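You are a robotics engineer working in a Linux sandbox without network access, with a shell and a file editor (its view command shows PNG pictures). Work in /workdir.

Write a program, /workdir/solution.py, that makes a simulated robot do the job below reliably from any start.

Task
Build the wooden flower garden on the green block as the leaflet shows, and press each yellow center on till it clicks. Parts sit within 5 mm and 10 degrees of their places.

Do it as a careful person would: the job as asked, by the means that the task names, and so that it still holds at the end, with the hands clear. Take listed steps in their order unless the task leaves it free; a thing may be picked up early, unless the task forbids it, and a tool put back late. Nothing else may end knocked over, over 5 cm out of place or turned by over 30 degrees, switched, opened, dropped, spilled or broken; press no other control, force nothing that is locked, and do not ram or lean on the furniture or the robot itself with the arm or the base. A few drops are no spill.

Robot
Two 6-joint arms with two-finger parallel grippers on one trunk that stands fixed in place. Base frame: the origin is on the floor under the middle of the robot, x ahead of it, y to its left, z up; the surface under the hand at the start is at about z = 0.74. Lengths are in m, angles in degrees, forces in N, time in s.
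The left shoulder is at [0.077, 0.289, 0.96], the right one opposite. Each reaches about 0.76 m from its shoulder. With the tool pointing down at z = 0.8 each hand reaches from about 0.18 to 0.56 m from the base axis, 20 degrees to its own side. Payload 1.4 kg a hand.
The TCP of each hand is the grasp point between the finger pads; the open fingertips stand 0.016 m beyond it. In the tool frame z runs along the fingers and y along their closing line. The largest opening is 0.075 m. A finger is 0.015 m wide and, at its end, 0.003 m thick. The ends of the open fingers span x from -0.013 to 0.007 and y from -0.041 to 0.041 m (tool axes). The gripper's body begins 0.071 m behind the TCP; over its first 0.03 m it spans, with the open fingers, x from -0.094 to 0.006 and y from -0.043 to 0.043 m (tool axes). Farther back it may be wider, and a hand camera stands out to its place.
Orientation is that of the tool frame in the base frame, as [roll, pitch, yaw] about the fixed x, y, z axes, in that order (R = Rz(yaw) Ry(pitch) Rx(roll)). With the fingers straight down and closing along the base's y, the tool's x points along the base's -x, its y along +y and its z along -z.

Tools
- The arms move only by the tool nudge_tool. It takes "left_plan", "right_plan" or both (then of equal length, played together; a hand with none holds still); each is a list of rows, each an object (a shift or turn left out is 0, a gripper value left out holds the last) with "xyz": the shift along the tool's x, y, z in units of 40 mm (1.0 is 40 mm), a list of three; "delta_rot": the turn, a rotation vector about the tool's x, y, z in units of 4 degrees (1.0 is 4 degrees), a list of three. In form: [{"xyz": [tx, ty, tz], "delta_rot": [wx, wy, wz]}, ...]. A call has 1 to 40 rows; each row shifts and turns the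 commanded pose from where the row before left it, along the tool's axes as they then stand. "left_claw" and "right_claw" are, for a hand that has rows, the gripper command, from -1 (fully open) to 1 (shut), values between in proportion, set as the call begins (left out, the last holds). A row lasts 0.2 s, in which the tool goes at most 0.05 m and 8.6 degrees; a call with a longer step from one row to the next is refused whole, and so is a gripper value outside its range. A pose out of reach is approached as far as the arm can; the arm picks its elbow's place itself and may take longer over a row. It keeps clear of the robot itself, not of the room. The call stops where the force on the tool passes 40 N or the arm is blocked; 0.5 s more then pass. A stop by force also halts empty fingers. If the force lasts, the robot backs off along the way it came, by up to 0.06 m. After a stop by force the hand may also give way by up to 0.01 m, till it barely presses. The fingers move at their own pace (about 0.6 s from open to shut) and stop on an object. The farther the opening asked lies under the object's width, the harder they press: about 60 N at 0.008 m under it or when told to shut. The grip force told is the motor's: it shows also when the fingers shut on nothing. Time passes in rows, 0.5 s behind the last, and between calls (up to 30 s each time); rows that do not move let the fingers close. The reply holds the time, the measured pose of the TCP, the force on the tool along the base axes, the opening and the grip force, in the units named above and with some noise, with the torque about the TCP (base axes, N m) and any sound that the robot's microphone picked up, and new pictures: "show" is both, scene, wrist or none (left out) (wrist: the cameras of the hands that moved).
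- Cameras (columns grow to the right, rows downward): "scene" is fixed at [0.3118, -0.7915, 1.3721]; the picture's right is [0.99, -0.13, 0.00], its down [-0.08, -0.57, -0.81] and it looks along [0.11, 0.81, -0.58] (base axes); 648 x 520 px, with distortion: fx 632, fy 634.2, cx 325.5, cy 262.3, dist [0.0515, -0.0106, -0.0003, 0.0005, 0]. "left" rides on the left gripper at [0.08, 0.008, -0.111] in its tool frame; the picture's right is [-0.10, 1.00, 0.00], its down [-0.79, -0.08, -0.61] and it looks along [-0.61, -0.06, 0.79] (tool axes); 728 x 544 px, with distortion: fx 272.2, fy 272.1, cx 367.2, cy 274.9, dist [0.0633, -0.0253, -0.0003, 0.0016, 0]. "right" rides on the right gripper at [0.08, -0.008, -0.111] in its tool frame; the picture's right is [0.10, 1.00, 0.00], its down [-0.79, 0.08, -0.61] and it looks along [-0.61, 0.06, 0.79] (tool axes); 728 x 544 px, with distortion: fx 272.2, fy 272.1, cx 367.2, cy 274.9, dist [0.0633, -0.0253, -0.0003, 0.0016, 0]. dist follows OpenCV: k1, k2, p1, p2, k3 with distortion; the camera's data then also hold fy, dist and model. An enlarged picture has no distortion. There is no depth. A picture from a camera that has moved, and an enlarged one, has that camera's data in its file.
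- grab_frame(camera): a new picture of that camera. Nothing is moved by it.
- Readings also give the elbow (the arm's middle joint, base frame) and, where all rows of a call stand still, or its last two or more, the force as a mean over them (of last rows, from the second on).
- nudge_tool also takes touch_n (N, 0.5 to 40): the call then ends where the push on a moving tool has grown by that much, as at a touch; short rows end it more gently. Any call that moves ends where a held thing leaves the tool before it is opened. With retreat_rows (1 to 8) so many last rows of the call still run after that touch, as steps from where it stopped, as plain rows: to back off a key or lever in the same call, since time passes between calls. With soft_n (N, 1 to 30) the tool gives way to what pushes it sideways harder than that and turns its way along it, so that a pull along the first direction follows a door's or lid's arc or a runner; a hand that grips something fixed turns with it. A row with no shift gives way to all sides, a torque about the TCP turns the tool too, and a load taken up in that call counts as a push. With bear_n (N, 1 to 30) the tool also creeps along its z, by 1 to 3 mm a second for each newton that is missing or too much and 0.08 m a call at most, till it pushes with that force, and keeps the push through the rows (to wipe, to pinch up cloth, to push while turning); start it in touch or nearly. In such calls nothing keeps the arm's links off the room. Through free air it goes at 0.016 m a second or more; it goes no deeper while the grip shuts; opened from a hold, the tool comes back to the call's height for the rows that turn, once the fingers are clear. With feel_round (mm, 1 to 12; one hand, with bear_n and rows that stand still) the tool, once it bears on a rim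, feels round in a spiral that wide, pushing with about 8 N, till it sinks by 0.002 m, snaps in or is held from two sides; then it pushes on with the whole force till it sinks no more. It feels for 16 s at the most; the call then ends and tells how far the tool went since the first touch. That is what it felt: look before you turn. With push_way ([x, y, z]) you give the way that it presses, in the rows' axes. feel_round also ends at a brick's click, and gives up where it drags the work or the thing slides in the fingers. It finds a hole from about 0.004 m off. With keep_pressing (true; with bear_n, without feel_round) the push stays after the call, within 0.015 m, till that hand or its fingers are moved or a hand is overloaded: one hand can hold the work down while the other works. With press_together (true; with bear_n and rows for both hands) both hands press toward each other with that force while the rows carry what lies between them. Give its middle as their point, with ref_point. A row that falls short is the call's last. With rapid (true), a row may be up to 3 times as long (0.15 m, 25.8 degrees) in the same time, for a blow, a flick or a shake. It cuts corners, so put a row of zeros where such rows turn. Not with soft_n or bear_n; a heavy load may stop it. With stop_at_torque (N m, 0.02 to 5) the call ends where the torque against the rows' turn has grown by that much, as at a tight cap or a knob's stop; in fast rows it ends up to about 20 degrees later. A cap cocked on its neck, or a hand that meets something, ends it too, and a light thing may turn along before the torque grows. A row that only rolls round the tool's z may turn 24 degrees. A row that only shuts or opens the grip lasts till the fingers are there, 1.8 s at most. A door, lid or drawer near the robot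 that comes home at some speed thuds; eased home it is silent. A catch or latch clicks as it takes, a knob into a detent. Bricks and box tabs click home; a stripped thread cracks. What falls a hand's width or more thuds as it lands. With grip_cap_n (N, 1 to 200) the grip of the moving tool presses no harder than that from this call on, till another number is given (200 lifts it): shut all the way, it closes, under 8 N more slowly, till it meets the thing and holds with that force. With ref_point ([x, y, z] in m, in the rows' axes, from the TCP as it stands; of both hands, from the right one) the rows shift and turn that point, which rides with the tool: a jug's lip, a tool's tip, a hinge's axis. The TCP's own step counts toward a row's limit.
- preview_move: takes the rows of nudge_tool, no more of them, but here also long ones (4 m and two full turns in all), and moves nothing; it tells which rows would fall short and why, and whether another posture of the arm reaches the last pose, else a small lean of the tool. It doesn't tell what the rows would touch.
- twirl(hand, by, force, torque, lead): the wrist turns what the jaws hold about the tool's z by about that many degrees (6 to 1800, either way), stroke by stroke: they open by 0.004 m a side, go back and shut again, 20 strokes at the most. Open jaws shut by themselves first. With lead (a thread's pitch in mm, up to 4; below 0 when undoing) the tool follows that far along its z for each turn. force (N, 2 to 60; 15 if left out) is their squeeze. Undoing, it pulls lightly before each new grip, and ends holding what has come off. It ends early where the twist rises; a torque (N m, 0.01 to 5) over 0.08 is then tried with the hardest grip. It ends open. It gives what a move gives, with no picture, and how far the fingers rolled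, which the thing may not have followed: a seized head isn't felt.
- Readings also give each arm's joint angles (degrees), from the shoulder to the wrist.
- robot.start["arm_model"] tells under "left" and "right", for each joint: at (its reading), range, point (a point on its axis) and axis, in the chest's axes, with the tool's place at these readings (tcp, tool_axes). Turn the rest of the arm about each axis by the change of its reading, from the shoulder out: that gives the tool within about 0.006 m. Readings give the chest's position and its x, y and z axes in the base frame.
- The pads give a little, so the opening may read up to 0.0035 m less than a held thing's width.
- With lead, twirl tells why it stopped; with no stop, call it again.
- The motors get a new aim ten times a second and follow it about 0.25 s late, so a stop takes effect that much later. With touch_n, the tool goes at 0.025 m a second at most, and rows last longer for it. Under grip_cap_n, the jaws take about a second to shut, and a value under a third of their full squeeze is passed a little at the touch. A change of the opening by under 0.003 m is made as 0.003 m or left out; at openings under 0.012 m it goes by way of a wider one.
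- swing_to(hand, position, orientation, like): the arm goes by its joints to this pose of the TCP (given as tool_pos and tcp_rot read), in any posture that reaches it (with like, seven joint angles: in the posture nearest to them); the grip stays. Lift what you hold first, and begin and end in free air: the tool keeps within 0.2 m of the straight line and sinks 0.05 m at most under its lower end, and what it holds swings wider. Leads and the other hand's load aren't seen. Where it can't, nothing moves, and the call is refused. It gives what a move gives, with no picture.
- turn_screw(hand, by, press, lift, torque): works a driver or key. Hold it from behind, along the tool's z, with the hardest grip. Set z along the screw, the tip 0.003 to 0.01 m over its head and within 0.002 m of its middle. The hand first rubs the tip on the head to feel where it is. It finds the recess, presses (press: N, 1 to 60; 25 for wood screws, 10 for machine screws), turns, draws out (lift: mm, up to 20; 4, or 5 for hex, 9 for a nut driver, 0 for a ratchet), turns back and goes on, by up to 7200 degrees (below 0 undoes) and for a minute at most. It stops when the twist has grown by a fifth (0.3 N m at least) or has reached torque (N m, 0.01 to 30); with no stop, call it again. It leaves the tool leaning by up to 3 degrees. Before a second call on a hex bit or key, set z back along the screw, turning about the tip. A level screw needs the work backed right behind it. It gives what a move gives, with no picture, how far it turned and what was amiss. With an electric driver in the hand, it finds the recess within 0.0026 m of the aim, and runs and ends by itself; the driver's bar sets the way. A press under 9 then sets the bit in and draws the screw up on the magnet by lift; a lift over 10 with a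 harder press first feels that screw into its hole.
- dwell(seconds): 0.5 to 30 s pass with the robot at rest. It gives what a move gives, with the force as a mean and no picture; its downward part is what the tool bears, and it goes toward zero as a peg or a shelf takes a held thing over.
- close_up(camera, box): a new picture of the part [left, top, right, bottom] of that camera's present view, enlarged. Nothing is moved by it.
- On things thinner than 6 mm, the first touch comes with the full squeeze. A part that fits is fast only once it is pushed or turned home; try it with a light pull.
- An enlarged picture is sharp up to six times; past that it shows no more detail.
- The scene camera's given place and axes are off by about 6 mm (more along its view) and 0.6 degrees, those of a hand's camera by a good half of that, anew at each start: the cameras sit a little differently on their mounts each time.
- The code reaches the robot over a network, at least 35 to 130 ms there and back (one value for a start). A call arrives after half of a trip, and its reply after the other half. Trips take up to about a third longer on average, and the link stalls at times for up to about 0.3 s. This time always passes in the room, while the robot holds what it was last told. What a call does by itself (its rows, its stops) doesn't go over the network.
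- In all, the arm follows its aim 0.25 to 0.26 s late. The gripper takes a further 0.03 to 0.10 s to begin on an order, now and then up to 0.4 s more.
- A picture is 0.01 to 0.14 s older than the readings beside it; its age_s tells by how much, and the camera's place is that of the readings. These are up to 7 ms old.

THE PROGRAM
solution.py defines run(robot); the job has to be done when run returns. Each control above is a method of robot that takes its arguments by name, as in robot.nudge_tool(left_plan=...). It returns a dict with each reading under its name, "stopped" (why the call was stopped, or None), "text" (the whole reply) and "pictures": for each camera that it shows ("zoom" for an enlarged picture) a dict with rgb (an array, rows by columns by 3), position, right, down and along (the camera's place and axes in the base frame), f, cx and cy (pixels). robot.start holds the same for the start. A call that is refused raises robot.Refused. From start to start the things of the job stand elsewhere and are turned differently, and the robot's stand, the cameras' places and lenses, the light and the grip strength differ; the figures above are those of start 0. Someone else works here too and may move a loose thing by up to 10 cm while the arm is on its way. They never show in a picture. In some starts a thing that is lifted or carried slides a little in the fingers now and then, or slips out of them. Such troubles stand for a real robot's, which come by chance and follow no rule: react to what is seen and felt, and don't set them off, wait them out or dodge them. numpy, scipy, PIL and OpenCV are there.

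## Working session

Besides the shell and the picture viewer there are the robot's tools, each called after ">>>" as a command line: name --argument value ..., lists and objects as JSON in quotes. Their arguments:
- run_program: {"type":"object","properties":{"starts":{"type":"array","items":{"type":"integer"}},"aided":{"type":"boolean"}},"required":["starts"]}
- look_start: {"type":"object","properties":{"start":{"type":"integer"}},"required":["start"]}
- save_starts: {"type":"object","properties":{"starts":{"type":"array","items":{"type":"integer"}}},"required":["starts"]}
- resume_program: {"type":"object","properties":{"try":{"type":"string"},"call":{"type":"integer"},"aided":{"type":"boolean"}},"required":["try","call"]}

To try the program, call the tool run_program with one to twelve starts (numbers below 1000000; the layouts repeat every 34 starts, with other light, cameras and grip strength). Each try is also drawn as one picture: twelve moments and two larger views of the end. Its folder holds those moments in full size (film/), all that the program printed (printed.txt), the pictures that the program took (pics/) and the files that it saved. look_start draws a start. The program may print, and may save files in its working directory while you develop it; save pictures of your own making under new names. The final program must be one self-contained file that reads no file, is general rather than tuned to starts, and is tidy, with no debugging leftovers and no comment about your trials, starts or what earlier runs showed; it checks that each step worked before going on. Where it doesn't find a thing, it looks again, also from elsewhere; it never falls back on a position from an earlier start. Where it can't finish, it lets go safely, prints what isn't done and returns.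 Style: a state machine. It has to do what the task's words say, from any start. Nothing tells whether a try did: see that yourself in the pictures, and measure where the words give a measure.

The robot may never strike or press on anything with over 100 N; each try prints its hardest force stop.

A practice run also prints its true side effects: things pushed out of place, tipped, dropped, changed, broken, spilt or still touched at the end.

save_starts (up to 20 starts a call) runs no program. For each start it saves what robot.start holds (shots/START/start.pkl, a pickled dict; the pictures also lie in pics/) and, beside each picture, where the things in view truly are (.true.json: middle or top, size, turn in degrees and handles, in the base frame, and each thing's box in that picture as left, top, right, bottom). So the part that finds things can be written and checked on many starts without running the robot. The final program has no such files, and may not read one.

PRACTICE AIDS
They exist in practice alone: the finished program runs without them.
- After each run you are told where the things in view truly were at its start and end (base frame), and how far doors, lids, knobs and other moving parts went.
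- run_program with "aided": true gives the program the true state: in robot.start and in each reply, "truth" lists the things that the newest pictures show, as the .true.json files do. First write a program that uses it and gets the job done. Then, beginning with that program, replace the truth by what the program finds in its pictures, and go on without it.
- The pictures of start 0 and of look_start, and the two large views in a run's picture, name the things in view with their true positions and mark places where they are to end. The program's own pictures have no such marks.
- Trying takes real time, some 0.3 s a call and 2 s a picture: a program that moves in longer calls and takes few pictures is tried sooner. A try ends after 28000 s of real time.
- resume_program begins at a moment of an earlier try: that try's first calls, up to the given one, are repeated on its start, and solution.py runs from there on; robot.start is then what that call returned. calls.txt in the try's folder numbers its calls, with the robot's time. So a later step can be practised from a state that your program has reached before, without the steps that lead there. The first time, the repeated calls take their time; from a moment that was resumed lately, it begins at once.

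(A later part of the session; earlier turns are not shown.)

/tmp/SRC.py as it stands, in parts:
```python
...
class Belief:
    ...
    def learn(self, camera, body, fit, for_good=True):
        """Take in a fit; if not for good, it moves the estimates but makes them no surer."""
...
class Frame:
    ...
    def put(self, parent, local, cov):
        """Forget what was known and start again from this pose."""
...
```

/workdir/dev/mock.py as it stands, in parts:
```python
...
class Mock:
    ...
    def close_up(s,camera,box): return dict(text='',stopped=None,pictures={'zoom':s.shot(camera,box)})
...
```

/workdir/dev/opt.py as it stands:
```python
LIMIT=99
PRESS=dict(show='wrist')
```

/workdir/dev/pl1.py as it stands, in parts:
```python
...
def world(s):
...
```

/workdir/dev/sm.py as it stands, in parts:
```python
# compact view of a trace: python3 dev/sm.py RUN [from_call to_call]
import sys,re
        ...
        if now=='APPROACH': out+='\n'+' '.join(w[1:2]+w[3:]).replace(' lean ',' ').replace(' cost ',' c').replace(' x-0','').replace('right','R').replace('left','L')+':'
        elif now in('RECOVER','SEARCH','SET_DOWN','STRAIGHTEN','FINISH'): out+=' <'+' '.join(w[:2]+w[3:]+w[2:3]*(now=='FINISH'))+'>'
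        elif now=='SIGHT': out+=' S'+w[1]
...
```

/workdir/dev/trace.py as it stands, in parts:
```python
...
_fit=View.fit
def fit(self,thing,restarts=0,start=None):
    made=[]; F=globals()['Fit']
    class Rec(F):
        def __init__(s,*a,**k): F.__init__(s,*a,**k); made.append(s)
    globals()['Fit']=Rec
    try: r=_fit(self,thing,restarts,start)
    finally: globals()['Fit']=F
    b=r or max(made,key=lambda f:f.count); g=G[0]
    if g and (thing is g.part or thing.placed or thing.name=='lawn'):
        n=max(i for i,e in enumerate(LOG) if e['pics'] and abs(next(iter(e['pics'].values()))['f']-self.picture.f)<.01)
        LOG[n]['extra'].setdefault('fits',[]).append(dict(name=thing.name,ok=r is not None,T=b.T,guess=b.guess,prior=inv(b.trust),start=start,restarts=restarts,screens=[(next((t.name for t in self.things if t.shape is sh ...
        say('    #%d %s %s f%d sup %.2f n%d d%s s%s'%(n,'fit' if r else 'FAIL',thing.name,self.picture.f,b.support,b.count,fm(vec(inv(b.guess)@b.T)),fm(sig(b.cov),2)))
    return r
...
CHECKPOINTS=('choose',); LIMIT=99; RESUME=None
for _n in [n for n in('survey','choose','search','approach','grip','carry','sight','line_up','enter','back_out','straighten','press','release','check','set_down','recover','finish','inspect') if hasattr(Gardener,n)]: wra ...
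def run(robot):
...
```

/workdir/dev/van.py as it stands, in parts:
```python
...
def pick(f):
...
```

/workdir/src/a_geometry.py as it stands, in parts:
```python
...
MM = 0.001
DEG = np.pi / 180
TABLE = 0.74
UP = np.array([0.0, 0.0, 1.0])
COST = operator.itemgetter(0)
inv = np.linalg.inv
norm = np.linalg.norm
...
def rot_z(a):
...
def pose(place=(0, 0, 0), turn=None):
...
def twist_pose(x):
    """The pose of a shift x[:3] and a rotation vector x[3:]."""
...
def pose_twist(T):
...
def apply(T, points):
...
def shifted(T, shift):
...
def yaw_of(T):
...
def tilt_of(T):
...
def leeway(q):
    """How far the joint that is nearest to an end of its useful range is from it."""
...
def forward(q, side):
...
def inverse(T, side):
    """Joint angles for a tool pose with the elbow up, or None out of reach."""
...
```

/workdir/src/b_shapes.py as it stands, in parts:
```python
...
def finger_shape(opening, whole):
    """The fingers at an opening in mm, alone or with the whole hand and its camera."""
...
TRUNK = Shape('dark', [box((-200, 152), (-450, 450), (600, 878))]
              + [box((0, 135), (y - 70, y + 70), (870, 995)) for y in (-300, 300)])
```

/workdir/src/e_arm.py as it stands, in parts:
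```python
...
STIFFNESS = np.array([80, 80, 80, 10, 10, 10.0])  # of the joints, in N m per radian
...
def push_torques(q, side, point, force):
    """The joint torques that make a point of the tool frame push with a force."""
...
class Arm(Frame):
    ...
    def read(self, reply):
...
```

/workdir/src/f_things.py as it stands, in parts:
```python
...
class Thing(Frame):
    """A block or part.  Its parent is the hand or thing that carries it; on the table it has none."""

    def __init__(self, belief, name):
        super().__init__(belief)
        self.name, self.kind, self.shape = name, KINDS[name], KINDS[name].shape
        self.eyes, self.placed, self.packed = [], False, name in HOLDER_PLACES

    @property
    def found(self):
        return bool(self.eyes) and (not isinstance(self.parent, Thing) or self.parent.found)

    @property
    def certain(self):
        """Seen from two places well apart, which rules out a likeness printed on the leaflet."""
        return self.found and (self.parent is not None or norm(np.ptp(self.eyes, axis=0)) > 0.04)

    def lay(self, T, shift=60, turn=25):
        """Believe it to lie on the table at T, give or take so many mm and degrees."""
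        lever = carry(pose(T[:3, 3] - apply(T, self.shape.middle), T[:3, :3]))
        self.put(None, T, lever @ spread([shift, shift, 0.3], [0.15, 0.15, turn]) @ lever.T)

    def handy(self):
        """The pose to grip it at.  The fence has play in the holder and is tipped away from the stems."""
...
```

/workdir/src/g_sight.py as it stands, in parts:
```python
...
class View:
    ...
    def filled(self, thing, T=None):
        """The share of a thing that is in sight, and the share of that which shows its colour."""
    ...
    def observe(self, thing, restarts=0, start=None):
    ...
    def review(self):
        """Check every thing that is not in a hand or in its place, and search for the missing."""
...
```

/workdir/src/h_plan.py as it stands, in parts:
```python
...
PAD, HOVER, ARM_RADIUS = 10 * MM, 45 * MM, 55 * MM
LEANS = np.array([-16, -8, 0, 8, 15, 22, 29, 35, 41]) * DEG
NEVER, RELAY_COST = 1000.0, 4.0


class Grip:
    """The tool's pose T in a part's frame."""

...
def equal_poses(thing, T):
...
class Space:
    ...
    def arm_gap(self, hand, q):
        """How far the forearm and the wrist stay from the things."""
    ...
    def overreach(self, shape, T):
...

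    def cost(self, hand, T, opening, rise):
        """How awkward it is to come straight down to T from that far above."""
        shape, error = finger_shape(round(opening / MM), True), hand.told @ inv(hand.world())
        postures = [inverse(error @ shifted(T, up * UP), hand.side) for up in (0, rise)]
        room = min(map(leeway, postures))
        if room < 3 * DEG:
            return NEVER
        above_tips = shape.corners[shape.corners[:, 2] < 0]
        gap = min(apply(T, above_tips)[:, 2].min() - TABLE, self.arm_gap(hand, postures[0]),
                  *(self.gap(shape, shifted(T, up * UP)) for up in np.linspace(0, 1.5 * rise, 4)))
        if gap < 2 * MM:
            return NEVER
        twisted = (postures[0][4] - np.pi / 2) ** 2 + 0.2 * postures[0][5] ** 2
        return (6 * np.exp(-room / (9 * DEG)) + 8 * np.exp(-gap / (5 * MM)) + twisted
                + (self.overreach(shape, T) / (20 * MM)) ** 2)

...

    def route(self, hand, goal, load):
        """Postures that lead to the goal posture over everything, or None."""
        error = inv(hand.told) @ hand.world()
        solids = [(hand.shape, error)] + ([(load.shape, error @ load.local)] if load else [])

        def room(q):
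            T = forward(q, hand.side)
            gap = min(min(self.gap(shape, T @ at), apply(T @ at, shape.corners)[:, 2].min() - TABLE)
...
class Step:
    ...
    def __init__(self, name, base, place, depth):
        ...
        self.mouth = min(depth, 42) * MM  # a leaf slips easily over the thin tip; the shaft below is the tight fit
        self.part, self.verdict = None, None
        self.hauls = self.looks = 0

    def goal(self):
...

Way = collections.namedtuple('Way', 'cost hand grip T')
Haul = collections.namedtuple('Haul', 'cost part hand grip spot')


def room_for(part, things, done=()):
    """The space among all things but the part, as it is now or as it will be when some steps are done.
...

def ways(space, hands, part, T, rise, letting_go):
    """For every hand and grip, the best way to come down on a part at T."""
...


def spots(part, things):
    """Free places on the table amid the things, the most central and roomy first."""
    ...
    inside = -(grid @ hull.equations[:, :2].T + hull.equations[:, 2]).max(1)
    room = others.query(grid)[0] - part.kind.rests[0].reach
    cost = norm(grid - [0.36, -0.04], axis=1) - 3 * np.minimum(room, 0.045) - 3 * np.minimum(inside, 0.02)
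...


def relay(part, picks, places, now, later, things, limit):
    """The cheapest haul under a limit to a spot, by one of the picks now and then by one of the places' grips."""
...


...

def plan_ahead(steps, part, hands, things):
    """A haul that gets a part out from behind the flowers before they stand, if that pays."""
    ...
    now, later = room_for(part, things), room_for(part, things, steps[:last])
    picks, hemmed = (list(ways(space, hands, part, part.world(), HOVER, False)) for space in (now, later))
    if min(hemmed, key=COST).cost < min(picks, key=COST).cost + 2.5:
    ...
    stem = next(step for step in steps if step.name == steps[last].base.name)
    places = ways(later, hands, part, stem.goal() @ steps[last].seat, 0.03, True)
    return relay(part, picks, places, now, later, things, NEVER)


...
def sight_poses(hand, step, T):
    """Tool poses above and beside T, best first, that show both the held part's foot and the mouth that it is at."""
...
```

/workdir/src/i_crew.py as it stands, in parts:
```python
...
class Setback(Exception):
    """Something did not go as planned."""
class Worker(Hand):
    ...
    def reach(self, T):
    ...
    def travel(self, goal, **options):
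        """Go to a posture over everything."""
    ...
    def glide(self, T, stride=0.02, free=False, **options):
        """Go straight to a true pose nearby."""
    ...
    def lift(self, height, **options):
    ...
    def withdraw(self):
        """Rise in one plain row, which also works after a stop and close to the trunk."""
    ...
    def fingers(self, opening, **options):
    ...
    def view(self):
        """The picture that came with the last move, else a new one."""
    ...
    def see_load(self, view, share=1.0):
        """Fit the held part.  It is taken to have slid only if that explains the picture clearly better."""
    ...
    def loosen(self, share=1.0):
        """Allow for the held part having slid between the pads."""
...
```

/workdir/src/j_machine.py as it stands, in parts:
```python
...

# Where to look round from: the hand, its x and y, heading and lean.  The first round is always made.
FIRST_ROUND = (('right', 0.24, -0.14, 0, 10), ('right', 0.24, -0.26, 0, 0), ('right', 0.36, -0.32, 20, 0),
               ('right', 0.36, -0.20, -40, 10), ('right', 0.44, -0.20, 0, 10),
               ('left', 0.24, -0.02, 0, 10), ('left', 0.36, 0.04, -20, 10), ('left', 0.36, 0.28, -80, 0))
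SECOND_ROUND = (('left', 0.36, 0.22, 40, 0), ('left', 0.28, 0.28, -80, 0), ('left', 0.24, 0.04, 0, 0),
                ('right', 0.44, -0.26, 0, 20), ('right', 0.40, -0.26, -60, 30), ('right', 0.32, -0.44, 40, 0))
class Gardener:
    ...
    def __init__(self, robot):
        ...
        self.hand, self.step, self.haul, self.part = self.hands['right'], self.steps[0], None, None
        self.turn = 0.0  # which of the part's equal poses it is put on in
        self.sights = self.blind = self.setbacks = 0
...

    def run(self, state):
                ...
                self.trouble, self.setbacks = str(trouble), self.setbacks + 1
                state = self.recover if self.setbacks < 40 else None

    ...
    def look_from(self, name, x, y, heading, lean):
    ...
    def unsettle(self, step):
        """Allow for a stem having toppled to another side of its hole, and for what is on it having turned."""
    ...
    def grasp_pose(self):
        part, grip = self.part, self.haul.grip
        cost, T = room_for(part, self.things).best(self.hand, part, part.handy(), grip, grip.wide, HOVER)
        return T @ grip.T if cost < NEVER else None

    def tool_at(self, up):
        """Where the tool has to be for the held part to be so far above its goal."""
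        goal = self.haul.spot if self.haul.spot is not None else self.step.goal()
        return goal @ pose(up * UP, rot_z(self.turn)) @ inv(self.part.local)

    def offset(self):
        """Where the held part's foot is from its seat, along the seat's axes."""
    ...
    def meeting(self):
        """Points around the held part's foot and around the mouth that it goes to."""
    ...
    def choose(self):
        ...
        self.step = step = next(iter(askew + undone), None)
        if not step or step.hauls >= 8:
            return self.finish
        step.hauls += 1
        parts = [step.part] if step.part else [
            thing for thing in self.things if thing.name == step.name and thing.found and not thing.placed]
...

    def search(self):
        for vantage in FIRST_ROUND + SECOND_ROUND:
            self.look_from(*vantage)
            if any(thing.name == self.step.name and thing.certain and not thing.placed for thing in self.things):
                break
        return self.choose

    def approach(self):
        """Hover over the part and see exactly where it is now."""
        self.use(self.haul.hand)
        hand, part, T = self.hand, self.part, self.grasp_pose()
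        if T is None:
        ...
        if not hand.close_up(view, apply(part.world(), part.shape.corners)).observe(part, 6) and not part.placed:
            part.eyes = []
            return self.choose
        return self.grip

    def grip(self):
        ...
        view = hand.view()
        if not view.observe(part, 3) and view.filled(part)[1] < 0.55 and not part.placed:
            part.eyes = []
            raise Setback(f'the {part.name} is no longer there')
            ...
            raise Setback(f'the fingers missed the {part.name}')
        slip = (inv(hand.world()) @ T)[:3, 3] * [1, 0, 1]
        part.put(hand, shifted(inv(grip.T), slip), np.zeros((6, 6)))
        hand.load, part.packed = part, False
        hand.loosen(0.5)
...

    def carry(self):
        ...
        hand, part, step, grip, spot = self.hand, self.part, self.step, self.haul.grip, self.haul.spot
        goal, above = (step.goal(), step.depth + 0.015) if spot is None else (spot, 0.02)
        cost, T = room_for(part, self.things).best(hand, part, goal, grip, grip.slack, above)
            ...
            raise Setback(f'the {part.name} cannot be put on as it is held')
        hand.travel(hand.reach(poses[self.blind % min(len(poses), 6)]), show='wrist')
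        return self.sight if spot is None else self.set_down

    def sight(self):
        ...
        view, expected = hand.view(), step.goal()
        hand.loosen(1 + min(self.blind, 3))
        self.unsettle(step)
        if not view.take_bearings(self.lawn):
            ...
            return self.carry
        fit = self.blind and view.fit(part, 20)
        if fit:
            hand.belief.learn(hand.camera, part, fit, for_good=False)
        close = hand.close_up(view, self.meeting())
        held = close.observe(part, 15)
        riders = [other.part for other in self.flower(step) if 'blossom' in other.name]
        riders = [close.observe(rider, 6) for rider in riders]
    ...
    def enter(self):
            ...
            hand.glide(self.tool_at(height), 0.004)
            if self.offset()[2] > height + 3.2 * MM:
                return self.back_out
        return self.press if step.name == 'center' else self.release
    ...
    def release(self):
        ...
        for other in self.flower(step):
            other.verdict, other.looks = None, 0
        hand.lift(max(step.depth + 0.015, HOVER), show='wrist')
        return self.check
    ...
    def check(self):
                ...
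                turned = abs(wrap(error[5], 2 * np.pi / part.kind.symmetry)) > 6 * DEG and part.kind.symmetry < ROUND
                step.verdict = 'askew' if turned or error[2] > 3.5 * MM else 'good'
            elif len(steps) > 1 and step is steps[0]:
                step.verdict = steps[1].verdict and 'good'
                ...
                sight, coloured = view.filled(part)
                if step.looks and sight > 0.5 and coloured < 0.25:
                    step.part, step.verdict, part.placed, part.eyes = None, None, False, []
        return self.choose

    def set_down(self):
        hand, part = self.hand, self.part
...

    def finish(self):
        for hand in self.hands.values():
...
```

```bash
cd /workdir; python3 - <<'E'
def sub(f,a,b,n=1):
    s=open(f).read(); assert s.count(a)>=1,(f,a); open(f,'w').write(s.replace(a,b) if n==0 else s.replace(a,b,n))
def cut(f,a,b,new):
    s=open(f).read(); i=s.index(a); j=s.index(b,i); open(f,'w').write(s[:i]+new+s[j:])
P='src/h_plan.py'
sub(P,"""LEANS = np.array([-16, -8, 0, 8, 15, 22, 29, 35, 41]) * DEG
""","""LEANS = np.array([-16, -8, 0, 8, 15, 22, 29, 35, 41]) * DEG
STEEP_LEANS = np.array([-90, -72, -56, -48, -41, -35, 48, 55, 63, 72, 90]) * DEG  # for parts that have fallen over
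PRESS_FORCE = 30
""")
cut(P,"    def cost(self, hand, T, opening, rise):","    def route(",'''    def cost(self, hand, T, opening, rise, force=0):
        """How awkward it is to come straight down to T from that far above, and to press there."""
        shape, error = finger_shape(round(opening / MM), True), hand.told @ inv(hand.world())
        heights = apply(T, shape.corners)[:, 2] - TABLE
        if heights.min() < 0.5 * MM:
            return NEVER
        postures = [inverse(error @ shifted(T, up * UP), hand.side) for up in (0, rise)]
        room = min(map(leeway, postures))
        if room < 3 * DEG:
            return NEVER
        gap = min(heights[shape.corners[:, 2] < 0].min(), self.arm_gap(hand, postures[0]),
                  *(self.gap(shape, shifted(T, up * UP)) for up in np.linspace(0, 1.5 * rise, 4)))
        if force:
            command = postures[0] + push_torques(postures[0], hand.side, 2 * PAD * UP, -force * UP) / STIFFNESS
            gap = min(gap, TRUNK.gap(apply(forward(command, hand.side), shape.corners)))
            room = min(room, leeway(command) + 6 * DEG)
        if gap < 2 * MM or room < 3 * DEG:
            return NEVER
        twisted = (postures[0][4] - np.pi / 2) ** 2 + 0.2 * postures[0][5] ** 2
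        wary = sum(3 * np.exp(-norm((mishap - T) * [5, 5, 5, 25]) ** 2 / 4) for mishap in hand.mishaps)
        return (6 * np.exp(-room / (9 * DEG)) + 8 * np.exp(-gap / (5 * MM)) + twisted + wary
                + (self.overreach(shape, T) / (20 * MM)) ** 2)

    def best(self, hand, part, T, grip, step=None):
        """The handiest way among a part's poses that look the same as T: on the table, or at a step's goal."""
        how = (grip.slack, step.depth + 0.02, step.force) if step else (grip.wide, HOVER)
        return min((Way(self.cost(hand, same @ grip.T, *how), hand, grip, same) for same in equal_poses(part, T)),
                   key=COST)

''')
sub(P,"""Way = collections.namedtuple('Way', 'cost hand grip T')
Haul = collections.namedtuple('Haul', 'cost part hand grip spot')


""","")
sub(P,"""NEVER, RELAY_COST = 1000.0, 4.0
""","""NEVER, RELAY_COST = 1000.0, 4.0

Way = collections.namedtuple('Way', 'cost hand grip T')
Haul = collections.namedtuple('Haul', 'cost part hand grip spot')
""")
sub(P,"""        self.part, self.verdict = None, None
        self.hauls = self.looks = 0
""","""        self.force = PRESS_FORCE * (name == 'center')
        self.part, self.verdict = None, None
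        self.hauls = self.searches = self.looks = self.doubts = 0
""")
cut(P,"def ways(space","def spots(",'''def ways(space, hands, part, T, step=None):
    """For every hand and grip, the best way to come down on a part at T, or to put it on at a step's goal."""
    leans = LEANS if part.upright else np.r_[LEANS, STEEP_LEANS]
    for hand, hold, lean in itertools.product(hands, part.kind.holds, leans):
        way = space.best(hand, part, T, Grip(*hold, lean), step)
        poor_view = ((lean - 8 * DEG) / (20 * DEG)) ** 2 + 6 * (lean < -20 * DEG)
        yield way._replace(cost=way.cost + poor_view * bool(step))


''')
cut(P,"def relay(","def plan_ahead(",'''def suits(rest, part, way):
    """Whether a grip keeps the hand off the table when the part lies so."""
    corners = apply(way.grip.T, finger_shape(round(way.grip.wide / MM), True).corners)
    return way.cost < NEVER and any(apply(T, corners)[:, 2].min() > TABLE for T in equal_poses(part, rest.T))


def relay(part, picks, places, now, later, things, limit):
    """The cheapest haul under a limit to a spot, by one of the picks now and then by one of the places' grips."""
    best, picks, places = Haul(limit, part, None, None, None), sorted(picks, key=COST), sorted(places, key=COST)
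    for rest in part.kind.rests[:1] if part.upright else part.kind.rests:
        firsts, seconds = ([way for way in some if suits(rest, part, way)][:3] for some in (picks, places))
        yaws = np.arange(0, 2 * np.pi / rest.symmetry, 22.5 * DEG)
        for spot, yaw in itertools.product(spots(part, things), yaws):
            if not (firsts and seconds) or best.cost < firsts[0].cost + seconds[0].cost + RELAY_COST + 0.5:
                break
            T = pose([*spot, 0], rot_z(yaw)) @ rest.T
            first = min((way._replace(cost=way.cost + now.best(way.hand, part, T, way.grip).cost) for way in firsts),
                        key=COST)
            if first.cost + RELAY_COST < best.cost:
                second = min(way.cost + later.best(way.hand, part, T, way.grip).cost for way in seconds)
                best = min(best, Haul(first.cost + second + RELAY_COST, part, first.hand, first.grip, T), key=COST)
    return best if best.hand else None


def plan(step, part, hands, things):
    """The cheapest haul: straight to the part's place, or to a spot where it can be gripped anew."""
    space = room_for(part, things)
    picks, places = list(ways(space, hands, part, part.handy())), list(ways(space, hands, part, step.goal(), step))
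    best = min((Haul(pick.cost + place.cost, part, pick.hand, pick.grip, None) for pick, place in zip(picks, places)),
               key=COST)
    return not part.placed and relay(part, picks, places, space, space, things, best.cost) or best


''')
sub(P,"list(ways(space, hands, part, part.world(), HOVER, False))","list(ways(space, hands, part, part.world()))")
sub(P,"ways(later, hands, part, stem.goal() @ steps[last].seat, 0.03, True)","ways(later, hands, part, stem.goal() @ steps[last].seat, steps[last])")
sub(P,"- part.kind.rests[0].reach","- part.shape.radius")
sub('src/f_things.py',"""    def lay(self""","""    @property
    def upright(self):
        return tilt_of(self.world()) < 25 * DEG

    def lay(self""")
J='src/j_machine.py'
sub(J,"""        cost, T = room_for(part, self.things).best(self.hand, part, part.handy(), grip, grip.wide, HOVER)
        return T @ grip.T if cost < NEVER else None
""","""        way = room_for(part, self.things).best(self.hand, part, part.handy(), grip)
        self.target = way.T @ grip.T
        return self.target if way.cost < NEVER else None
""")
sub(J,"""        self.turn = 0.0  #""","""        self.target = np.eye(4)  # the tool pose that the hand is bound for
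        self.turn = 0.0  #""")
sub(J,"""        if not step or step.hauls >= 8:
            return self.finish
        step.hauls += 1
""","""        if not step or step.hauls >= 9 or step.searches >= 3:
            return self.finish
        step.hauls += 1
""")
cut(J,"    def search(self):","    def approach(self):",'''    def search(self):
        """Look for the step's part: around where it was last, then everywhere."""
        self.step.searches += 1
        sought = [thing for thing in self.things if thing.name == self.step.name and not thing.placed]
        for vantage in FIRST_ROUND + SECOND_ROUND:
            self.look_from(*vantage)
            if any(thing.certain for thing in sought):
                break
        return self.choose

''')
sub(J,"""            part.eyes = []
            return self.choose
        return self.grip
""","""            part.eyes = []
            raise Setback(f'the {part.name} cannot be made out')
        return self.grip
""")
sub(J,"""        if not view.observe(part, 3) and view.filled(part)[1] < 0.55 and not part.placed:
""","""        if not (view.observe(part, 3) or view.fit(part, least=0.35) or view.filled(part)[1] > 0.5 or part.placed):
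""")
sub(J,"""        slip = (inv(hand.world()) @ T)[:3, 3] * [1, 0, 1]
        part.put(hand, shifted(inv(grip.T), slip), np.zeros((6, 6)))
""","""        miss = pose_twist(inv(hand.world()) @ T) * [1, 0, 1, 0, 1, 0]  # the pads square up the rest
        part.put(hand, twist_pose(miss) @ inv(grip.T), np.zeros((6, 6)))
""")
cut(J,"        goal, above = (step.goal()","        hand.travel(hand.reach(poses[","""        goal = step.goal() if spot is None else spot
        way = room_for(part, self.things).best(hand, part, goal, grip, step if spot is None else None)
        self.target, self.turn = way.T @ grip.T, yaw_of(inv(goal) @ way.T)
        poses = sight_poses(hand, step, self.tool_at(step.depth)) if spot is None else [self.tool_at(0.02)]
        self.sights += 1
        if way.cost >= NEVER or not poses or self.sights > 10:
            return self.put_away
""")
sub(J,"""        return goal @ pose(up * UP, rot_z(self.turn)) @ inv(self.part.local)
""","""        if self.haul.spot is not None:
            return shifted(goal @ pose(turn=rot_z(self.turn)), up * UP) @ inv(self.part.local)
        return goal @ pose(up * UP, rot_z(self.turn)) @ inv(self.part.local)
""")
sub(J,"""        hand.loosen(1 + min(self.blind, 3))
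        self.unsettle(step)""","""        self.unsettle(step)""")
sub(J,"""        fit = self.blind and view.fit(part, 20)
        if fit:
            hand.belief.learn(hand.camera, part, fit, for_good=False)
        close = hand.close_up(view, self.meeting())
        held = close.observe(part, 15)
""","""        if self.blind:
            hand.see_load(view, 1 + min(self.blind, 3))
        close = hand.close_up(view, self.meeting())
        held = hand.see_load(close)
""")
sub(J,"""            if self.offset()[2] > height + 3.2 * MM:
""","""            if self.offset()[2] > max(height + 3.2 * MM, 6 * MM):
""")
sub(J,"""            other.verdict, other.looks = None, 0
        hand.lift""","""            other.verdict, other.looks, other.doubts = None, 0, 0
        hand.lift""")
sub(J,"""                if step.looks and sight > 0.5 and coloured < 0.25:
""","""                step.doubts += sight > 0.5 and coloured < 0.25
                if step.doubts >= 2:
""")
sub(J,"""                step.verdict = 'askew' if turned or error[2] > 3.5 * MM else 'good'
""","""                step.verdict, step.doubts = 'askew' if turned or error[2] > 3.5 * MM else 'good', 0
""")
cut(J,"    def set_down(self):","    def finish(self):",'''    def put_away(self):
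        """Give up on this grip, and choose a spot on the table for the part."""
        hand, part, grip = self.hand, self.part, self.haul.grip
        hand.mishaps.append(self.target)
        space, lying = room_for(part, self.things), [rest.T for rest in part.kind.rests] or [pose(TABLE * UP)]
        way = min((space.best(hand, part, pose([*spot, 0], rot_z(yaw * DEG)) @ T, grip)
                   for spot in spots(part, self.things)[:6] for T in lying for yaw in range(0, 360, 45)), key=COST)
        self.haul, self.sights, self.setbacks = self.haul._replace(spot=way.T), 0, self.setbacks + 1
        return self.carry if way.cost < NEVER and self.setbacks < PATIENCE else self.finish

    def set_down(self):
        hand, part = self.hand, self.part
        hand.see_load(hand.view())
        hand.glide(self.tool_at(-1.5 * MM), 0.008)
        hand.fingers(self.haul.grip.wide)
        part.lay(self.haul.spot, 3, 5)
        hand.load = None
        hand.lift(HOVER)
        return self.choose

    def recover(self):
        """Get clear, and go on from what the hand still holds."""
        hand, part = self.hand, self.hand.load
        if part and not hand.holding:
            part.lay(pose([*part.world()[:2, 3], TABLE]))
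            hand.load, part.eyes, part.placed = None, [], False
        else:
            hand.mishaps.append(self.target)
        if hand.squeeze > 10 and not hand.load:
            hand.fingers(self.haul.grip.wide)
        if hand.world()[2, 3] < 0.98:
            hand.withdraw()
        if hand.load:
            return self.carry
        hand.view().review()
        return self.choose

''')
sub(J,"self.setbacks < 40","self.setbacks < PATIENCE")
sub(J,"""# Where to look round from""","""PATIENCE = 30  # setbacks

# Where to look round from""")
sub('dev/trace.py',"'inspect')","'inspect','put_away')")
sub('dev/sm.py',"'SET_DOWN','STRAIGHTEN'","'SET_DOWN','PUT_AWAY','STRAIGHTEN'")
E
export OMP_NUM_THREADS=1; sh dev/mk.sh dev/trace.py dev/opt.py; (timeout 280 python3 dev/pl1.py 0 1 2 5 9 18 7 12 &  timeout 500 python3 dev/mock.py 2; wait); python3 dev/sm.py mock2 | cut -c1-150 | head -30
```

```text
0 23s leL29:6> ceR22:6 ceR22:6
1 15s toR-16:6 ceR-8:7 ceR8:7
2 16s ceR8:6 ceR22:6 ceR29:8
5 14s leL15:6> leR35:6 ceL22:6 ceR22:8 ceL29:8
9 19s leL-16:11> ceR22:6 ceR8:7
18 15s [ceR:12] ceR15:6 ceR22:6 ceR22:6
7 14s reL35:5> ceR22:6 ceR29:7
12 12s ceR35:8 ceL35:7
not done: center None
not done: center None
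not done: center None
calls 406 sim 711 real 138
[('lon', 1, 27, -18), ('mid', 75, 28, -18), ('sho', -76, 28, -18), ('fen', -35, -35, -18), ('pin', -76, 28, 67), ('pur', 1, 27, 132), ('red', 75, 28, 97), ('toa', 76, -31, -18), ('lea', -76, 28, 25), ('lea', 75, 28, 55), ('lea', 0, 28, 90), ('cen', -77, 30, 76), ('cen', -77, 30, 76), ('cen', -77, 30, 76)]

@10 fence R 15 x15 c3.8: S@18 !fenc#19(.98) (0.3,0.1 t0)>-0 {0/-1}
@33 toadstool R 8 x-1 c0.9: S@40 (0.4,0.2 t0)>0 {0/-0}
@55 long stem R 15 x-3 c0.3: S@62 (0.1,0.2 t0)>0 {0/-0}
@75 middling stem R 8 x-1 c0.6: S@82 (0.3,0.1 t0)>0 {0/0}
@97 short stem R 0 x0 c0.5: S@104 (0.5,0.1 t0)>0 {0/0}
@119 leaf R 15 c3.1: S@126 (0.1,0.1 t0)>-0 {0/0 -0/-0}
@144 leaf L 15 c1.9: S@152 (-0.4,0.0 t0)>-0 {0/-0 -0/-0}
@168 leaf R 29 c2.4: S@176 (-0.0,-0.0 t0)>-0 {1/-0 0/-0}
@194 pink blossom R 8 c1.5: S@201 (-0.1,-0.0 t0)>-0 !shor#212(.04) {0/-0 -0/0 -0/-0}
@212 red blossom R 8 c1.9: S@219 (0.1,-0.0 t0)>-0 !midd#230(.19) {0/-0 -0/0 -0/-1}
@230 purple blossom L 22 c1.7: S@238 (-0.0,0.3 t0)>-0 !long#253(.00) {0/-0 0/-0 0/-0}
@253 center R 8 x-1 c5.2: S@261 !shor#262(.00) (-0.0,-0.1 t0)>3 *0N(-2,2) !cent#278(.00) !shor#278(.00) {0/-0 -0/-0 -0/-0 ?} I@278 !cent#280(.00) !sho
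@280 center R 15 x-3 c5.8: S@287 !shor#288(.00)X S@294 !shor#295(.00)X S@301 !shor#302(.00)X S@308 !shor#309(.00)X S@315 !shor#316(.00)X S@322 !shor#3
@360 center R 8 x-1 c5.7: S@367 !shor#368(.00) (-0.0,-0.1 t0)>3 *0N(-2,2) !cent#384(.00) !shor#384(.00) {0/-0 0/0 -0/-1 ?} I@384 !cent#386(.00) !shor#
@386 center R 29 x-5 c8.1: S@393 !shor#394(.00)X S@400 !shor#401(.00)X S@407 !shor#408(.00)X S@414 !shor#415(.00)X S@421 !shor#422(.00)X S@428 !shor#4
@466 center R 8 x-1 c6.5: S@473 !shor#474(.00) (-0.0,0.0 t0)>3 *0N(-2,2) !cent#490(.00) !shor#490(.00) {0/-0 0/-0 -0/-0 ?} I@490 !cent#492(.00) !shor#
```

>>> run_program --starts '[0,2,5,9]' --aided true

```text
start 0: the program crashed; ended at 65 s after 15 calls; force stops 0; side effects: none; picture: runs/018_start0/film.png
truly, at the start (base frame, m): lawn block middle [0.384, -0.113, 0.753], turned -87.0 degrees; short stem middle [0.4, -0.345, 0.797], turned -149.0 degrees; leaf pair middle [0.567, 0.13, 0.744], turned 92.0 degrees; pink blossom middle [0.516, 0.21, 0.744], turned -164.0 degrees; long stem middle [0.443, -0.319, 0.83], turned -149.0 degrees; leaf pair middle [0.378, 0.168, 0.744], turned 109.0 degrees; purple blossom middle [0.292, 0.086, 0.744], turned -86.0 degrees; middling stem middle [0.358, -0.371, 0.812], turned -149.0 degrees; leaf pair middle [0.558, -0.055, 0.744], turned 23.0 degrees; red blossom middle [0.527, -0.13, 0.744], turned 14.0 degrees; picket fence middle [0.356, -0.321, 0.776], turned -149.0 degrees; wooden toadstool middle [0.552, -0.23, 0.766], turned -2.0 degrees; flower center middle [0.268, -0.034, 0.748], turned 86.0 degrees; flower center middle [0.497, -0.029, 0.748], turned 60.0 degrees; flower center middle [0.324, 0.145, 0.748], turned 16.0 degrees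; stem block middle [0.367, -0.34, 0.752], turned -149.0 degrees
truly, at the end (base frame, m): lawn block middle [0.384, -0.113, 0.753], turned -87.0 degrees; short stem middle [0.4, -0.345, 0.797], turned -149.0 degrees; leaf pair middle [0.567, 0.13, 0.744], turned 92.0 degrees; pink blossom middle [0.516, 0.21, 0.744], turned -164.0 degrees; long stem middle [0.443, -0.319, 0.83], turned -149.0 degrees; leaf pair middle [0.378, 0.168, 0.744], turned 109.0 degrees; purple blossom middle [0.292, 0.086, 0.744], turned -86.0 degrees; middling stem middle [0.358, -0.371, 0.812], turned -149.0 degrees; leaf pair middle [0.558, -0.055, 0.744], turned 23.0 degrees; red blossom middle [0.527, -0.13, 0.744], turned 14.0 degrees; picket fence middle [0.356, -0.321, 0.776], turned -149.0 degrees; wooden toadstool middle [0.552, -0.23, 0.766], turned -2.0 degrees; flower center middle [0.268, -0.034, 0.748], turned 86.0 degrees; flower center middle [0.497, -0.029, 0.748], turned 60.0 degrees; flower center middle [0.324, 0.145, 0.748], turned 16.0 degrees; stem block middle [0.367, -0.34, 0.752], turned -149.0 degrees
Traceback (most recent call last):
  File "solution.py", line 1919, in run
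    else: g=Gardener(R); g.run(g.survey)
                         ~~~~~^^^^^^^^^^
  File "solution.py", line 1474, in run
    state = state()
  File "solution.py", line 1905, in g
    r=f(self)
  File "solution.py", line 1615, in grip
    if not (view.observe(part, 3) or view.fit(part, least=0.35) or view.filled(part)[1] > 0.5 or part.placed):
                                     ~~~~~~~~^^^^^^^^^^^^^^^^^^
TypeError: fit() got an unexpected keyword argument 'least'

start 2: the program ran to its end; ended at 1003 s after 598 calls; force stops 0; side effects: none; picture: runs/018_start2/film.png
truly, at the start (base frame, m): lawn block middle [0.339, -0.107, 0.753], turned 78.0 degrees; short stem middle [0.349, -0.348, 0.797], turned 167.0 degrees; leaf pair middle [0.272, 0.177, 0.744], turned -33.0 degrees; pink blossom middle [0.333, 0.095, 0.744], turned 175.0 degrees; long stem middle [0.398, -0.359, 0.83], turned 167.0 degrees; leaf pair middle [0.469, 0.035, 0.744], turned -5.0 degrees; purple blossom middle [0.508, 0.139, 0.744], turned -9.0 degrees; middling stem middle [0.3, -0.337, 0.812], turned 167.0 degrees; leaf pair middle [0.572, -0.25, 0.744], turned -111.0 degrees; red blossom middle [0.477, -0.125, 0.744], turned 140.0 degrees; picket fence middle [0.334, -0.3, 0.776], turned 167.0 degrees; wooden toadstool middle [0.475, -0.267, 0.766], turned -6.0 degrees; flower center middle [0.393, 0.047, 0.748], turned 43.0 degrees; flower center middle [0.272, 0.261, 0.748], turned -152.0 degrees; flower center middle [0.496, -0.029, 0.748], turned 4.0 degrees; stem block middle [0.329, -0.321, 0.752], turned 167.0 degrees
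truly, at the end (base frame, m): lawn block middle [0.339, -0.107, 0.753], turned 78.0 degrees; short stem middle [0.296, -0.175, 0.799], turned 135.0 degrees; leaf pair middle [0.296, -0.175, 0.795], turned 79.0 degrees; pink blossom middle [0.295, -0.175, 0.837], turned -161.0 degrees; long stem middle [0.313, -0.105, 0.832], turned -159.0 degrees; leaf pair middle [0.327, -0.028, 0.825], turned 78.0 degrees; purple blossom middle [0.315, -0.108, 0.902], turned -102.0 degrees; middling stem middle [0.327, -0.028, 0.814], turned -176.0 degrees; leaf pair middle [0.314, -0.106, 0.86], turned -101.0 degrees; red blossom middle [0.328, -0.028, 0.867], turned 79.0 degrees; picket fence middle [0.366, -0.149, 0.778], turned -102.0 degrees; wooden toadstool middle [0.386, -0.039, 0.774], turned 40.0 degrees; flower center middle [0.296, -0.175, 0.851], turned 141.0 degrees; flower center middle [0.315, -0.109, 0.916], turned 113.0 degrees; flower center middle [0.327, -0.028, 0.881], turned 2.0 degrees; worn pad middle [0.25, 0.345, 0.744], turned 180.0 degrees

start 5: the program ran to its end; ended at 1259 s after 769 calls; force stops 0; side effects: none; picture: runs/018_start5/film.png
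truly, at the start (base frame, m): lawn block middle [0.421, -0.092, 0.753], turned -85.0 degrees; short stem middle [0.475, -0.297, 0.797], turned 180.0 degrees; leaf pair middle [0.532, 0.308, 0.744], turned -27.0 degrees; pink blossom middle [0.645, 0.132, 0.744], turned -24.0 degrees; long stem middle [0.525, -0.297, 0.83], turned 180.0 degrees; leaf pair middle [0.559, 0.127, 0.744], turned -102.0 degrees; purple blossom middle [0.31, 0.213, 0.744], turned 138.0 degrees; middling stem middle [0.425, -0.297, 0.812], turned 180.0 degrees; leaf pair middle [0.609, -0.066, 0.744], turned -156.0 degrees; red blossom middle [0.638, -0.219, 0.744], turned -57.0 degrees; picket fence middle [0.45, -0.253, 0.776], turned 180.0 degrees; wooden toadstool middle [0.558, -0.352, 0.766], turned -116.0 degrees; flower center middle [0.466, 0.123, 0.748], turned -57.0 degrees; flower center middle [0.403, 0.256, 0.748], turned 135.0 degrees; flower center middle [0.529, -0.03, 0.748], turned -151.0 degrees; new pad middle [0.37, 0.49, 0.744], turned 180.0 degrees
truly, at the end (base frame, m): lawn block middle [0.421, -0.092, 0.753], turned -85.0 degrees; short stem middle [0.442, -0.015, 0.799], turned -167.0 degrees; leaf pair middle [0.449, -0.09, 0.86], turned -84.0 degrees; pink blossom middle [0.442, -0.015, 0.837], turned -24.0 degrees; long stem middle [0.449, -0.09, 0.832], turned -160.0 degrees; leaf pair middle [0.442, -0.015, 0.795], turned -84.0 degrees; purple blossom middle [0.449, -0.09, 0.902], turned 96.0 degrees; middling stem middle [0.456, -0.164, 0.814], turned 168.0 degrees; leaf pair middle [0.456, -0.165, 0.825], turned -120.0 degrees; red blossom middle [0.456, -0.164, 0.867], turned 34.0 degrees; picket fence middle [0.382, -0.061, 0.778], turned -85.0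 degrees; wooden toadstool middle [0.397, -0.171, 0.774], turned -112.0 degrees; flower center middle [0.442, -0.015, 0.851], turned -20.0 degrees; flower center middle [0.456, -0.164, 0.881], turned 138.0 degrees; flower center middle [0.449, -0.09, 0.916], turned -113.0 degrees; worn pad middle [0.35, 0.395, 0.744], turned 180.0 degrees
not done: leaf askew

start 9: the program crashed; ended at 591 s after 346 calls; force stops 0; side effects: none; picture: runs/018_start9/film.png
truly, at the start (base frame, m): lawn block middle [0.33, -0.175, 0.753], turned -87.0 degrees; short stem middle [0.396, -0.422, 0.797], turned 180.0 degrees; leaf pair middle [0.414, 0.072, 0.744], turned -175.0 degrees; pink blossom middle [0.525, 0.181, 0.744], turned -134.0 degrees; long stem middle [0.446, -0.422, 0.83], turned 180.0 degrees; leaf pair middle [0.205, 0.123, 0.744], turned -154.0 degrees; purple blossom middle [0.581, 0.018, 0.744], turned -82.0 degrees; middling stem middle [0.346, -0.421, 0.812], turned 180.0 degrees; leaf pair middle [0.514, -0.173, 0.744], turned 77.0 degrees; red blossom middle [0.4, -0.002, 0.744], turned 24.0 degrees; picket fence middle [0.372, -0.378, 0.776], turned 180.0 degrees; wooden toadstool middle [0.445, -0.296, 0.766], turned 60.0 degrees; flower center middle [0.229, -0.109, 0.748], turned 23.0 degrees; flower center middle [0.274, 0.036, 0.748], turned -43.0 degrees; flower center middle [0.515, -0.069, 0.748], turned 86.0 degrees; stem block middle [0.371, -0.4, 0.752], turned 180.0 degrees
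truly, at the end (base frame, m): lawn block middle [0.329, -0.175, 0.753], turned -87.0 degrees; short stem middle [0.353, -0.098, 0.799], turned -118.0 degrees; leaf pair middle [0.353, -0.098, 0.795], turned 93.0 degrees; pink blossom middle [0.353, -0.098, 0.837], turned 153.0 degrees; long stem middle [0.357, -0.173, 0.832], turned -146.0 degrees; leaf pair middle [0.357, -0.173, 0.86], turned 93.0 degrees; purple blossom middle [0.581, 0.018, 0.744], turned -82.0 degrees; middling stem middle [0.362, -0.248, 0.814], turned -163.0 degrees; leaf pair middle [0.361, -0.248, 0.825], turned 93.0 degrees; red blossom middle [0.4, -0.002, 0.744], turned 24.0 degrees; picket fence middle [0.293, -0.141, 0.778], turned -86.0 degrees; wooden toadstool middle [0.303, -0.252, 0.774], turned 73.0 degrees; flower center middle [0.229, -0.109, 0.748], turned 23.0 degrees; flower center middle [0.515, -0.069, 0.748], turned 86.0 degrees; new pad middle [0.27, 0.39, 0.744], turned 180.0 degrees; worn pad middle [0.25, 0.295, 0.744], turned 180.0 degrees
Traceback (most recent call last):
  File "solution.py", line 1919, in run
    else: g=Gardener(R); g.run(g.survey)
                         ~~~~~^^^^^^^^^^
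  File "solution.py", line 1474, in run
    state = state()
  File "solution.py", line 1905, in g
    r=f(self)
  File "solution.py", line 1615, in grip
    if not (view.observe(part, 3) or view.fit(part, least=0.35) or view.filled(part)[1] > 0.5 or part.placed):
                                     ~~~~~~~~^^^^^^^^^^^^^^^^^^
TypeError: fit() got an unexpected keyword argument 'least'
```

```bash
cd /workdir; sed -i 's/def fit(self,thing,restarts=0,start=None):/def fit(self,thing,restarts=0,start=None,least=None):/; s/try: r=_fit(self,thing,restarts,start)/try: r=_fit(self,thing,restarts,start,least)/' dev/trace.py; for s in 2 5 9; do python3 dev/sm.py 018_start$s | sed -E 's/ !(shor|midd|long)#[0-9]+\(\.[0-9]+\)//g' | cut -c1-420; done
```

```text
@10 fence R 15 x15 c3.3: S@18 (1.1,-0.4 t0)>-0 !fenc#41(.39) {?} I@41 {0/0}
@43 toadstool R 8 x-1 c0.9: S@50 !lawn#56(.65)X S@58 !lawn#64(.68)X S@66 (0.1,-0.0 t0)>18X S@76 (-0.7,-0.4 t0)>1 !toad#93(.58) {?} I@93 {1/0}
@95 long stem R 15 x-3 c0.3: S@102 (0.7,-0.0 t0)>1 {1/1}
@121 middling stem R 8 x-1 c0.7: <RECOVER @123 the middling stem cannot be made out>
@125 middling stem R 8 x-1 c0.7: S@132 !lawn#139(.66) (0.3,-0.0 t0)>-0 {1/-1}
@147 short stem R 0 x0 c0.6: S@156 (-0.1,0.2 t0)>1 {0/1}
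@169 leaf R 15 c2.7: S@182X S@188X S@194X S@200 (0.6,-0.0 t0)>41X S@215X S@221X S@227X S@233X S@239X S@245X <PUT_AWAY @250> <SET_DOWN @251>
@254 leaf R 15 x-20 c2.9: S@263 (0.4,-0.2 t0)>-1 {1/-0 0/-1}
@285 leaf L 15 c1.6: S@297 (-0.3,-0.5 t0)>-1 {0/0 -0/-1}
@319 leaf R 29 c2.6: S@329X S@335 (0.3,0.6 t1)>0 {1/-1 0/-0}
@361 pink blossom L 22 c1.6: S@369 (0.1,0.5 t0)>1 {0/1 -1/-0 0/1}
@384 red blossom R 8 c1.8: S@392 (-0.1,-0.4 t0)>1 {0/0 1/-0 0/0}
@403 purple blossom L 22 c1.6: S@411 (-0.1,-0.5 t0)>18X S@421 (-0.2,-0.2 t3)>19X S@429 !lawn#429(.62) (-0.4,0.1 t3)>1 {3/0 0/0 -0/0}
@442 center R 22 x-4 c8.5: S@454 (-0.7,0.4 t1)>8X S@472 (-0.1,-0.5 t3)>3 *15N(-1,0) !cent#490(.61) {0/-0 2/-2 1/0 ?} I@490 !cent#492(.59) {0/0 2/0 1/0 ?} I@492 {1/0 4/-1 1/0 0/2}
@494 center R 22 x-4 c6.0: S@501 (0.3,-0.0 t0)>5 *13N(-1,1) !leaf#519(.00) {? ? 1/0 0/1} I@519 {1/0 1/-1 1/0 0/1}
@521 center R 35 x-6 c8.4: S@532 !cent#533(.50) !purp#533(.09) S@534X S@543X S@552 !cent#553(.67)X S@559 !cent#560(.59) S@561 !cent#562(.54) S@563 (-0.4,0.5 t4)>4 *19N(1,-0) {3/-0 1/-0 0/0 1/1} I@585 !lawn#586(.67) {3/0 3/-0 1/-0 0/2} I@587 {0/0 2/-1 1/-0 0/1} I@589 {1/0 4/-1 1/0 0/1} I@591 {1/-1} I@594 {0/-0} <FINISH @597 t998>

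@10 leaf R 29 x-22 c6.3 RELAY: <SET_DOWN @22>
@25 fence R 15 x15 c2.3: S@32 (-0.5,-0.4 t0)>1 {0/3}
@49 toadstool R 22 x-4 c4.1: <RECOVER @61 there is no free way> S@63 (0.1,0.3 t0)>1 {1/0}
@78 long stem R 22 x-4 c0.9: S@87 (-0.4,-0.2 t0)>0 {?} I@104 {1/-0}
@106 middling stem R 15 x-3 c0.6: S@117 (-0.3,0.1 t0)>1 {0/0}
@140 short stem R 15 x-3 c0.5: S@149 (0.4,-0.3 t0)>-0 {1/0}
@162 leaf L 22 c1.8: S@170X S@176X S@182 (0.9,0.4 t0)>41X S@203 (0.2,-0.6 t0)>1 {1/-0 -1/-1}
@227 leaf R 15 c2.0: S@237X S@243X S@249X S@255X S@261 (-4.1,12.5 t2)>58X S@286 (-0.9,8.3 t0)>57X S@311X S@317 (-1.9,9.2 t2)>58X S@342 (0.2,-1.1 t0)>41X S@367 (0.7,-0.1 t0)>-1 {0/0 -0/-1}
@389 leaf L 35 x-23 c4.0: S@397X S@403X S@409X S@415X S@421 S@423 (-0.7,0.2 t0)>40X S@440 S@442 S@444 S@446X <PUT_AWAY @451> <SET_DOWN @452>
@455 leaf R 15 c2.1: S@467X S@473 (0.3,0.1 t0)>-0 {0/0 -1/-0}
@495 pink blossom L 35 c2.5:
@497 pink blossom L 29 c1.5: !pink#499(.18) <RECOVER @499 the pink blossom cannot be made out>
@501 pink blossom L 29 c2.5: S@508 (0.2,-0.4 t0)>0 {1/1 0/0 0/0}
@521 red blossom R 29 c2.3: <RECOVER @522 out of reach>
@523 red blossom R 29 c3.0: <RECOVER @523 out of reach>
@523 red blossom R 29 c5.3: <RECOVER @523 out of reach>
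@523 red blossom R 29 c6.0: <RECOVER @523 out of reach>
@523 red blossom R 29 c8.3: <RECOVER @523 out of reach>
@523 red blossom R 29 c9.0: <RECOVER @523 out of reach>
@523 red blossom R 29 c11.3: <RECOVER @523 out of reach>
@523 red blossom R 29 c12.0: <RECOVER @523 out of reach>
@523 red blossom R 41 c14.1: S@530 (0.4,0.4 t0)>18X S@550 (-0.5,0.3 t2)>18X S@558 (0.0,0.1 t0)>18X S@566 (0.7,0.5 t2)>18X S@586 (-0.6,0.2 t0)>18X S@600 (-0.3,-0.4 t0)>0 {1/-0 !-34/-1 -0/-0}
@625 purple blossom R 22 c1.6: <RECOVER @625 out of reach>
@627 purple blossom R 29 c2.1: S@636 (0.8,0.0 t0)>2 {0/0 1/-0 -0/0}
@657 center L 22 x-4 c5.9: S@669 (-0.2,-0.3 t0)>3 *20N(2,1) {1/0 2/1 0/1 0/1}
@689 center R 41 x-7 c7.9: <RECOVER @690 out of reach>
@691 center R 41 x-7 c9.3: <RECOVER @691 out of reach>
@691 center L 41 x-7 c9.5: S@698 (0.6,-0.4 t0)>1 *-1N(7,3) !leaf#720(.00) {? ? -1/-0 1/1} I@720 {0/0 !-33/-1 -2/0 0/1}
@724 center L 29 x-5 c8.7: S@736 (-0.1,-0.5 t0)>2 *13N(2,1) {0/-0 0/-1 0/0 0/0} I@753 {0/0 1/1 -0/1 0/2} I@756 {0/0 !-33/-0 -1/0 0/2} I@758 <RECOVER @758 there is no free way> I@760 {1/-0 0/-1 0/0 0/1} I@763 {1/-0} I@766 {0/0} <FINISH @768 t1253>

@10 fence R 15 x15 c2.7: S@18 (0.3,0.2 t0)>-0 {0/-1}
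@29 toadstool R 0 x0 c1.3: S@36 (-0.1,0.1 t0)>17X S@48 (-0.0,-0.4 t0)>16X S@62 (-0.1,0.5 t0)>-0 !toad#81(.64) {?} I@81 {0/0}
@83 long stem R 15 x-3 c0.4: S@94 (0.2,-0.5 t0)>18X S@106 (-0.1,0.2 t0)>-1 {1/0}
@123 middling stem R 8 x-1 c0.3: S@130 (0.4,0.0 t0)>-0 {0/2}
@145 short stem R 8 x-1 c0.2: S@152 (0.2,-0.1 t0)>18X S@164 (-0.3,-0.4 t0)>0 {1/-0}
@183 leaf R 15 c1.6: S@190 (-0.3,0.1 t0)>-0 {1/-1 -0/-1}
@212 leaf R 8 c1.3: S@219 (0.1,-0.3 t0)>40X S@234 (-0.2,-0.6 t0)>40X S@249 (0.5,-0.0 t0)>-0 {0/0 -0/-1}
@267 leaf L -16 x20 c10.7 RELAY: <SET_DOWN @277>
@280 leaf R 15 c1.1: S@288 (0.1,0.2 t0)>-0 {0/0 -0/-1}
@308 pink blossom L 22 c1.4: S@316 (-0.1,0.0 t0)>0 {0/0 -1/-1 -0/0}
@341 red blossom R 8 c1.1: !red#346(.66)
```

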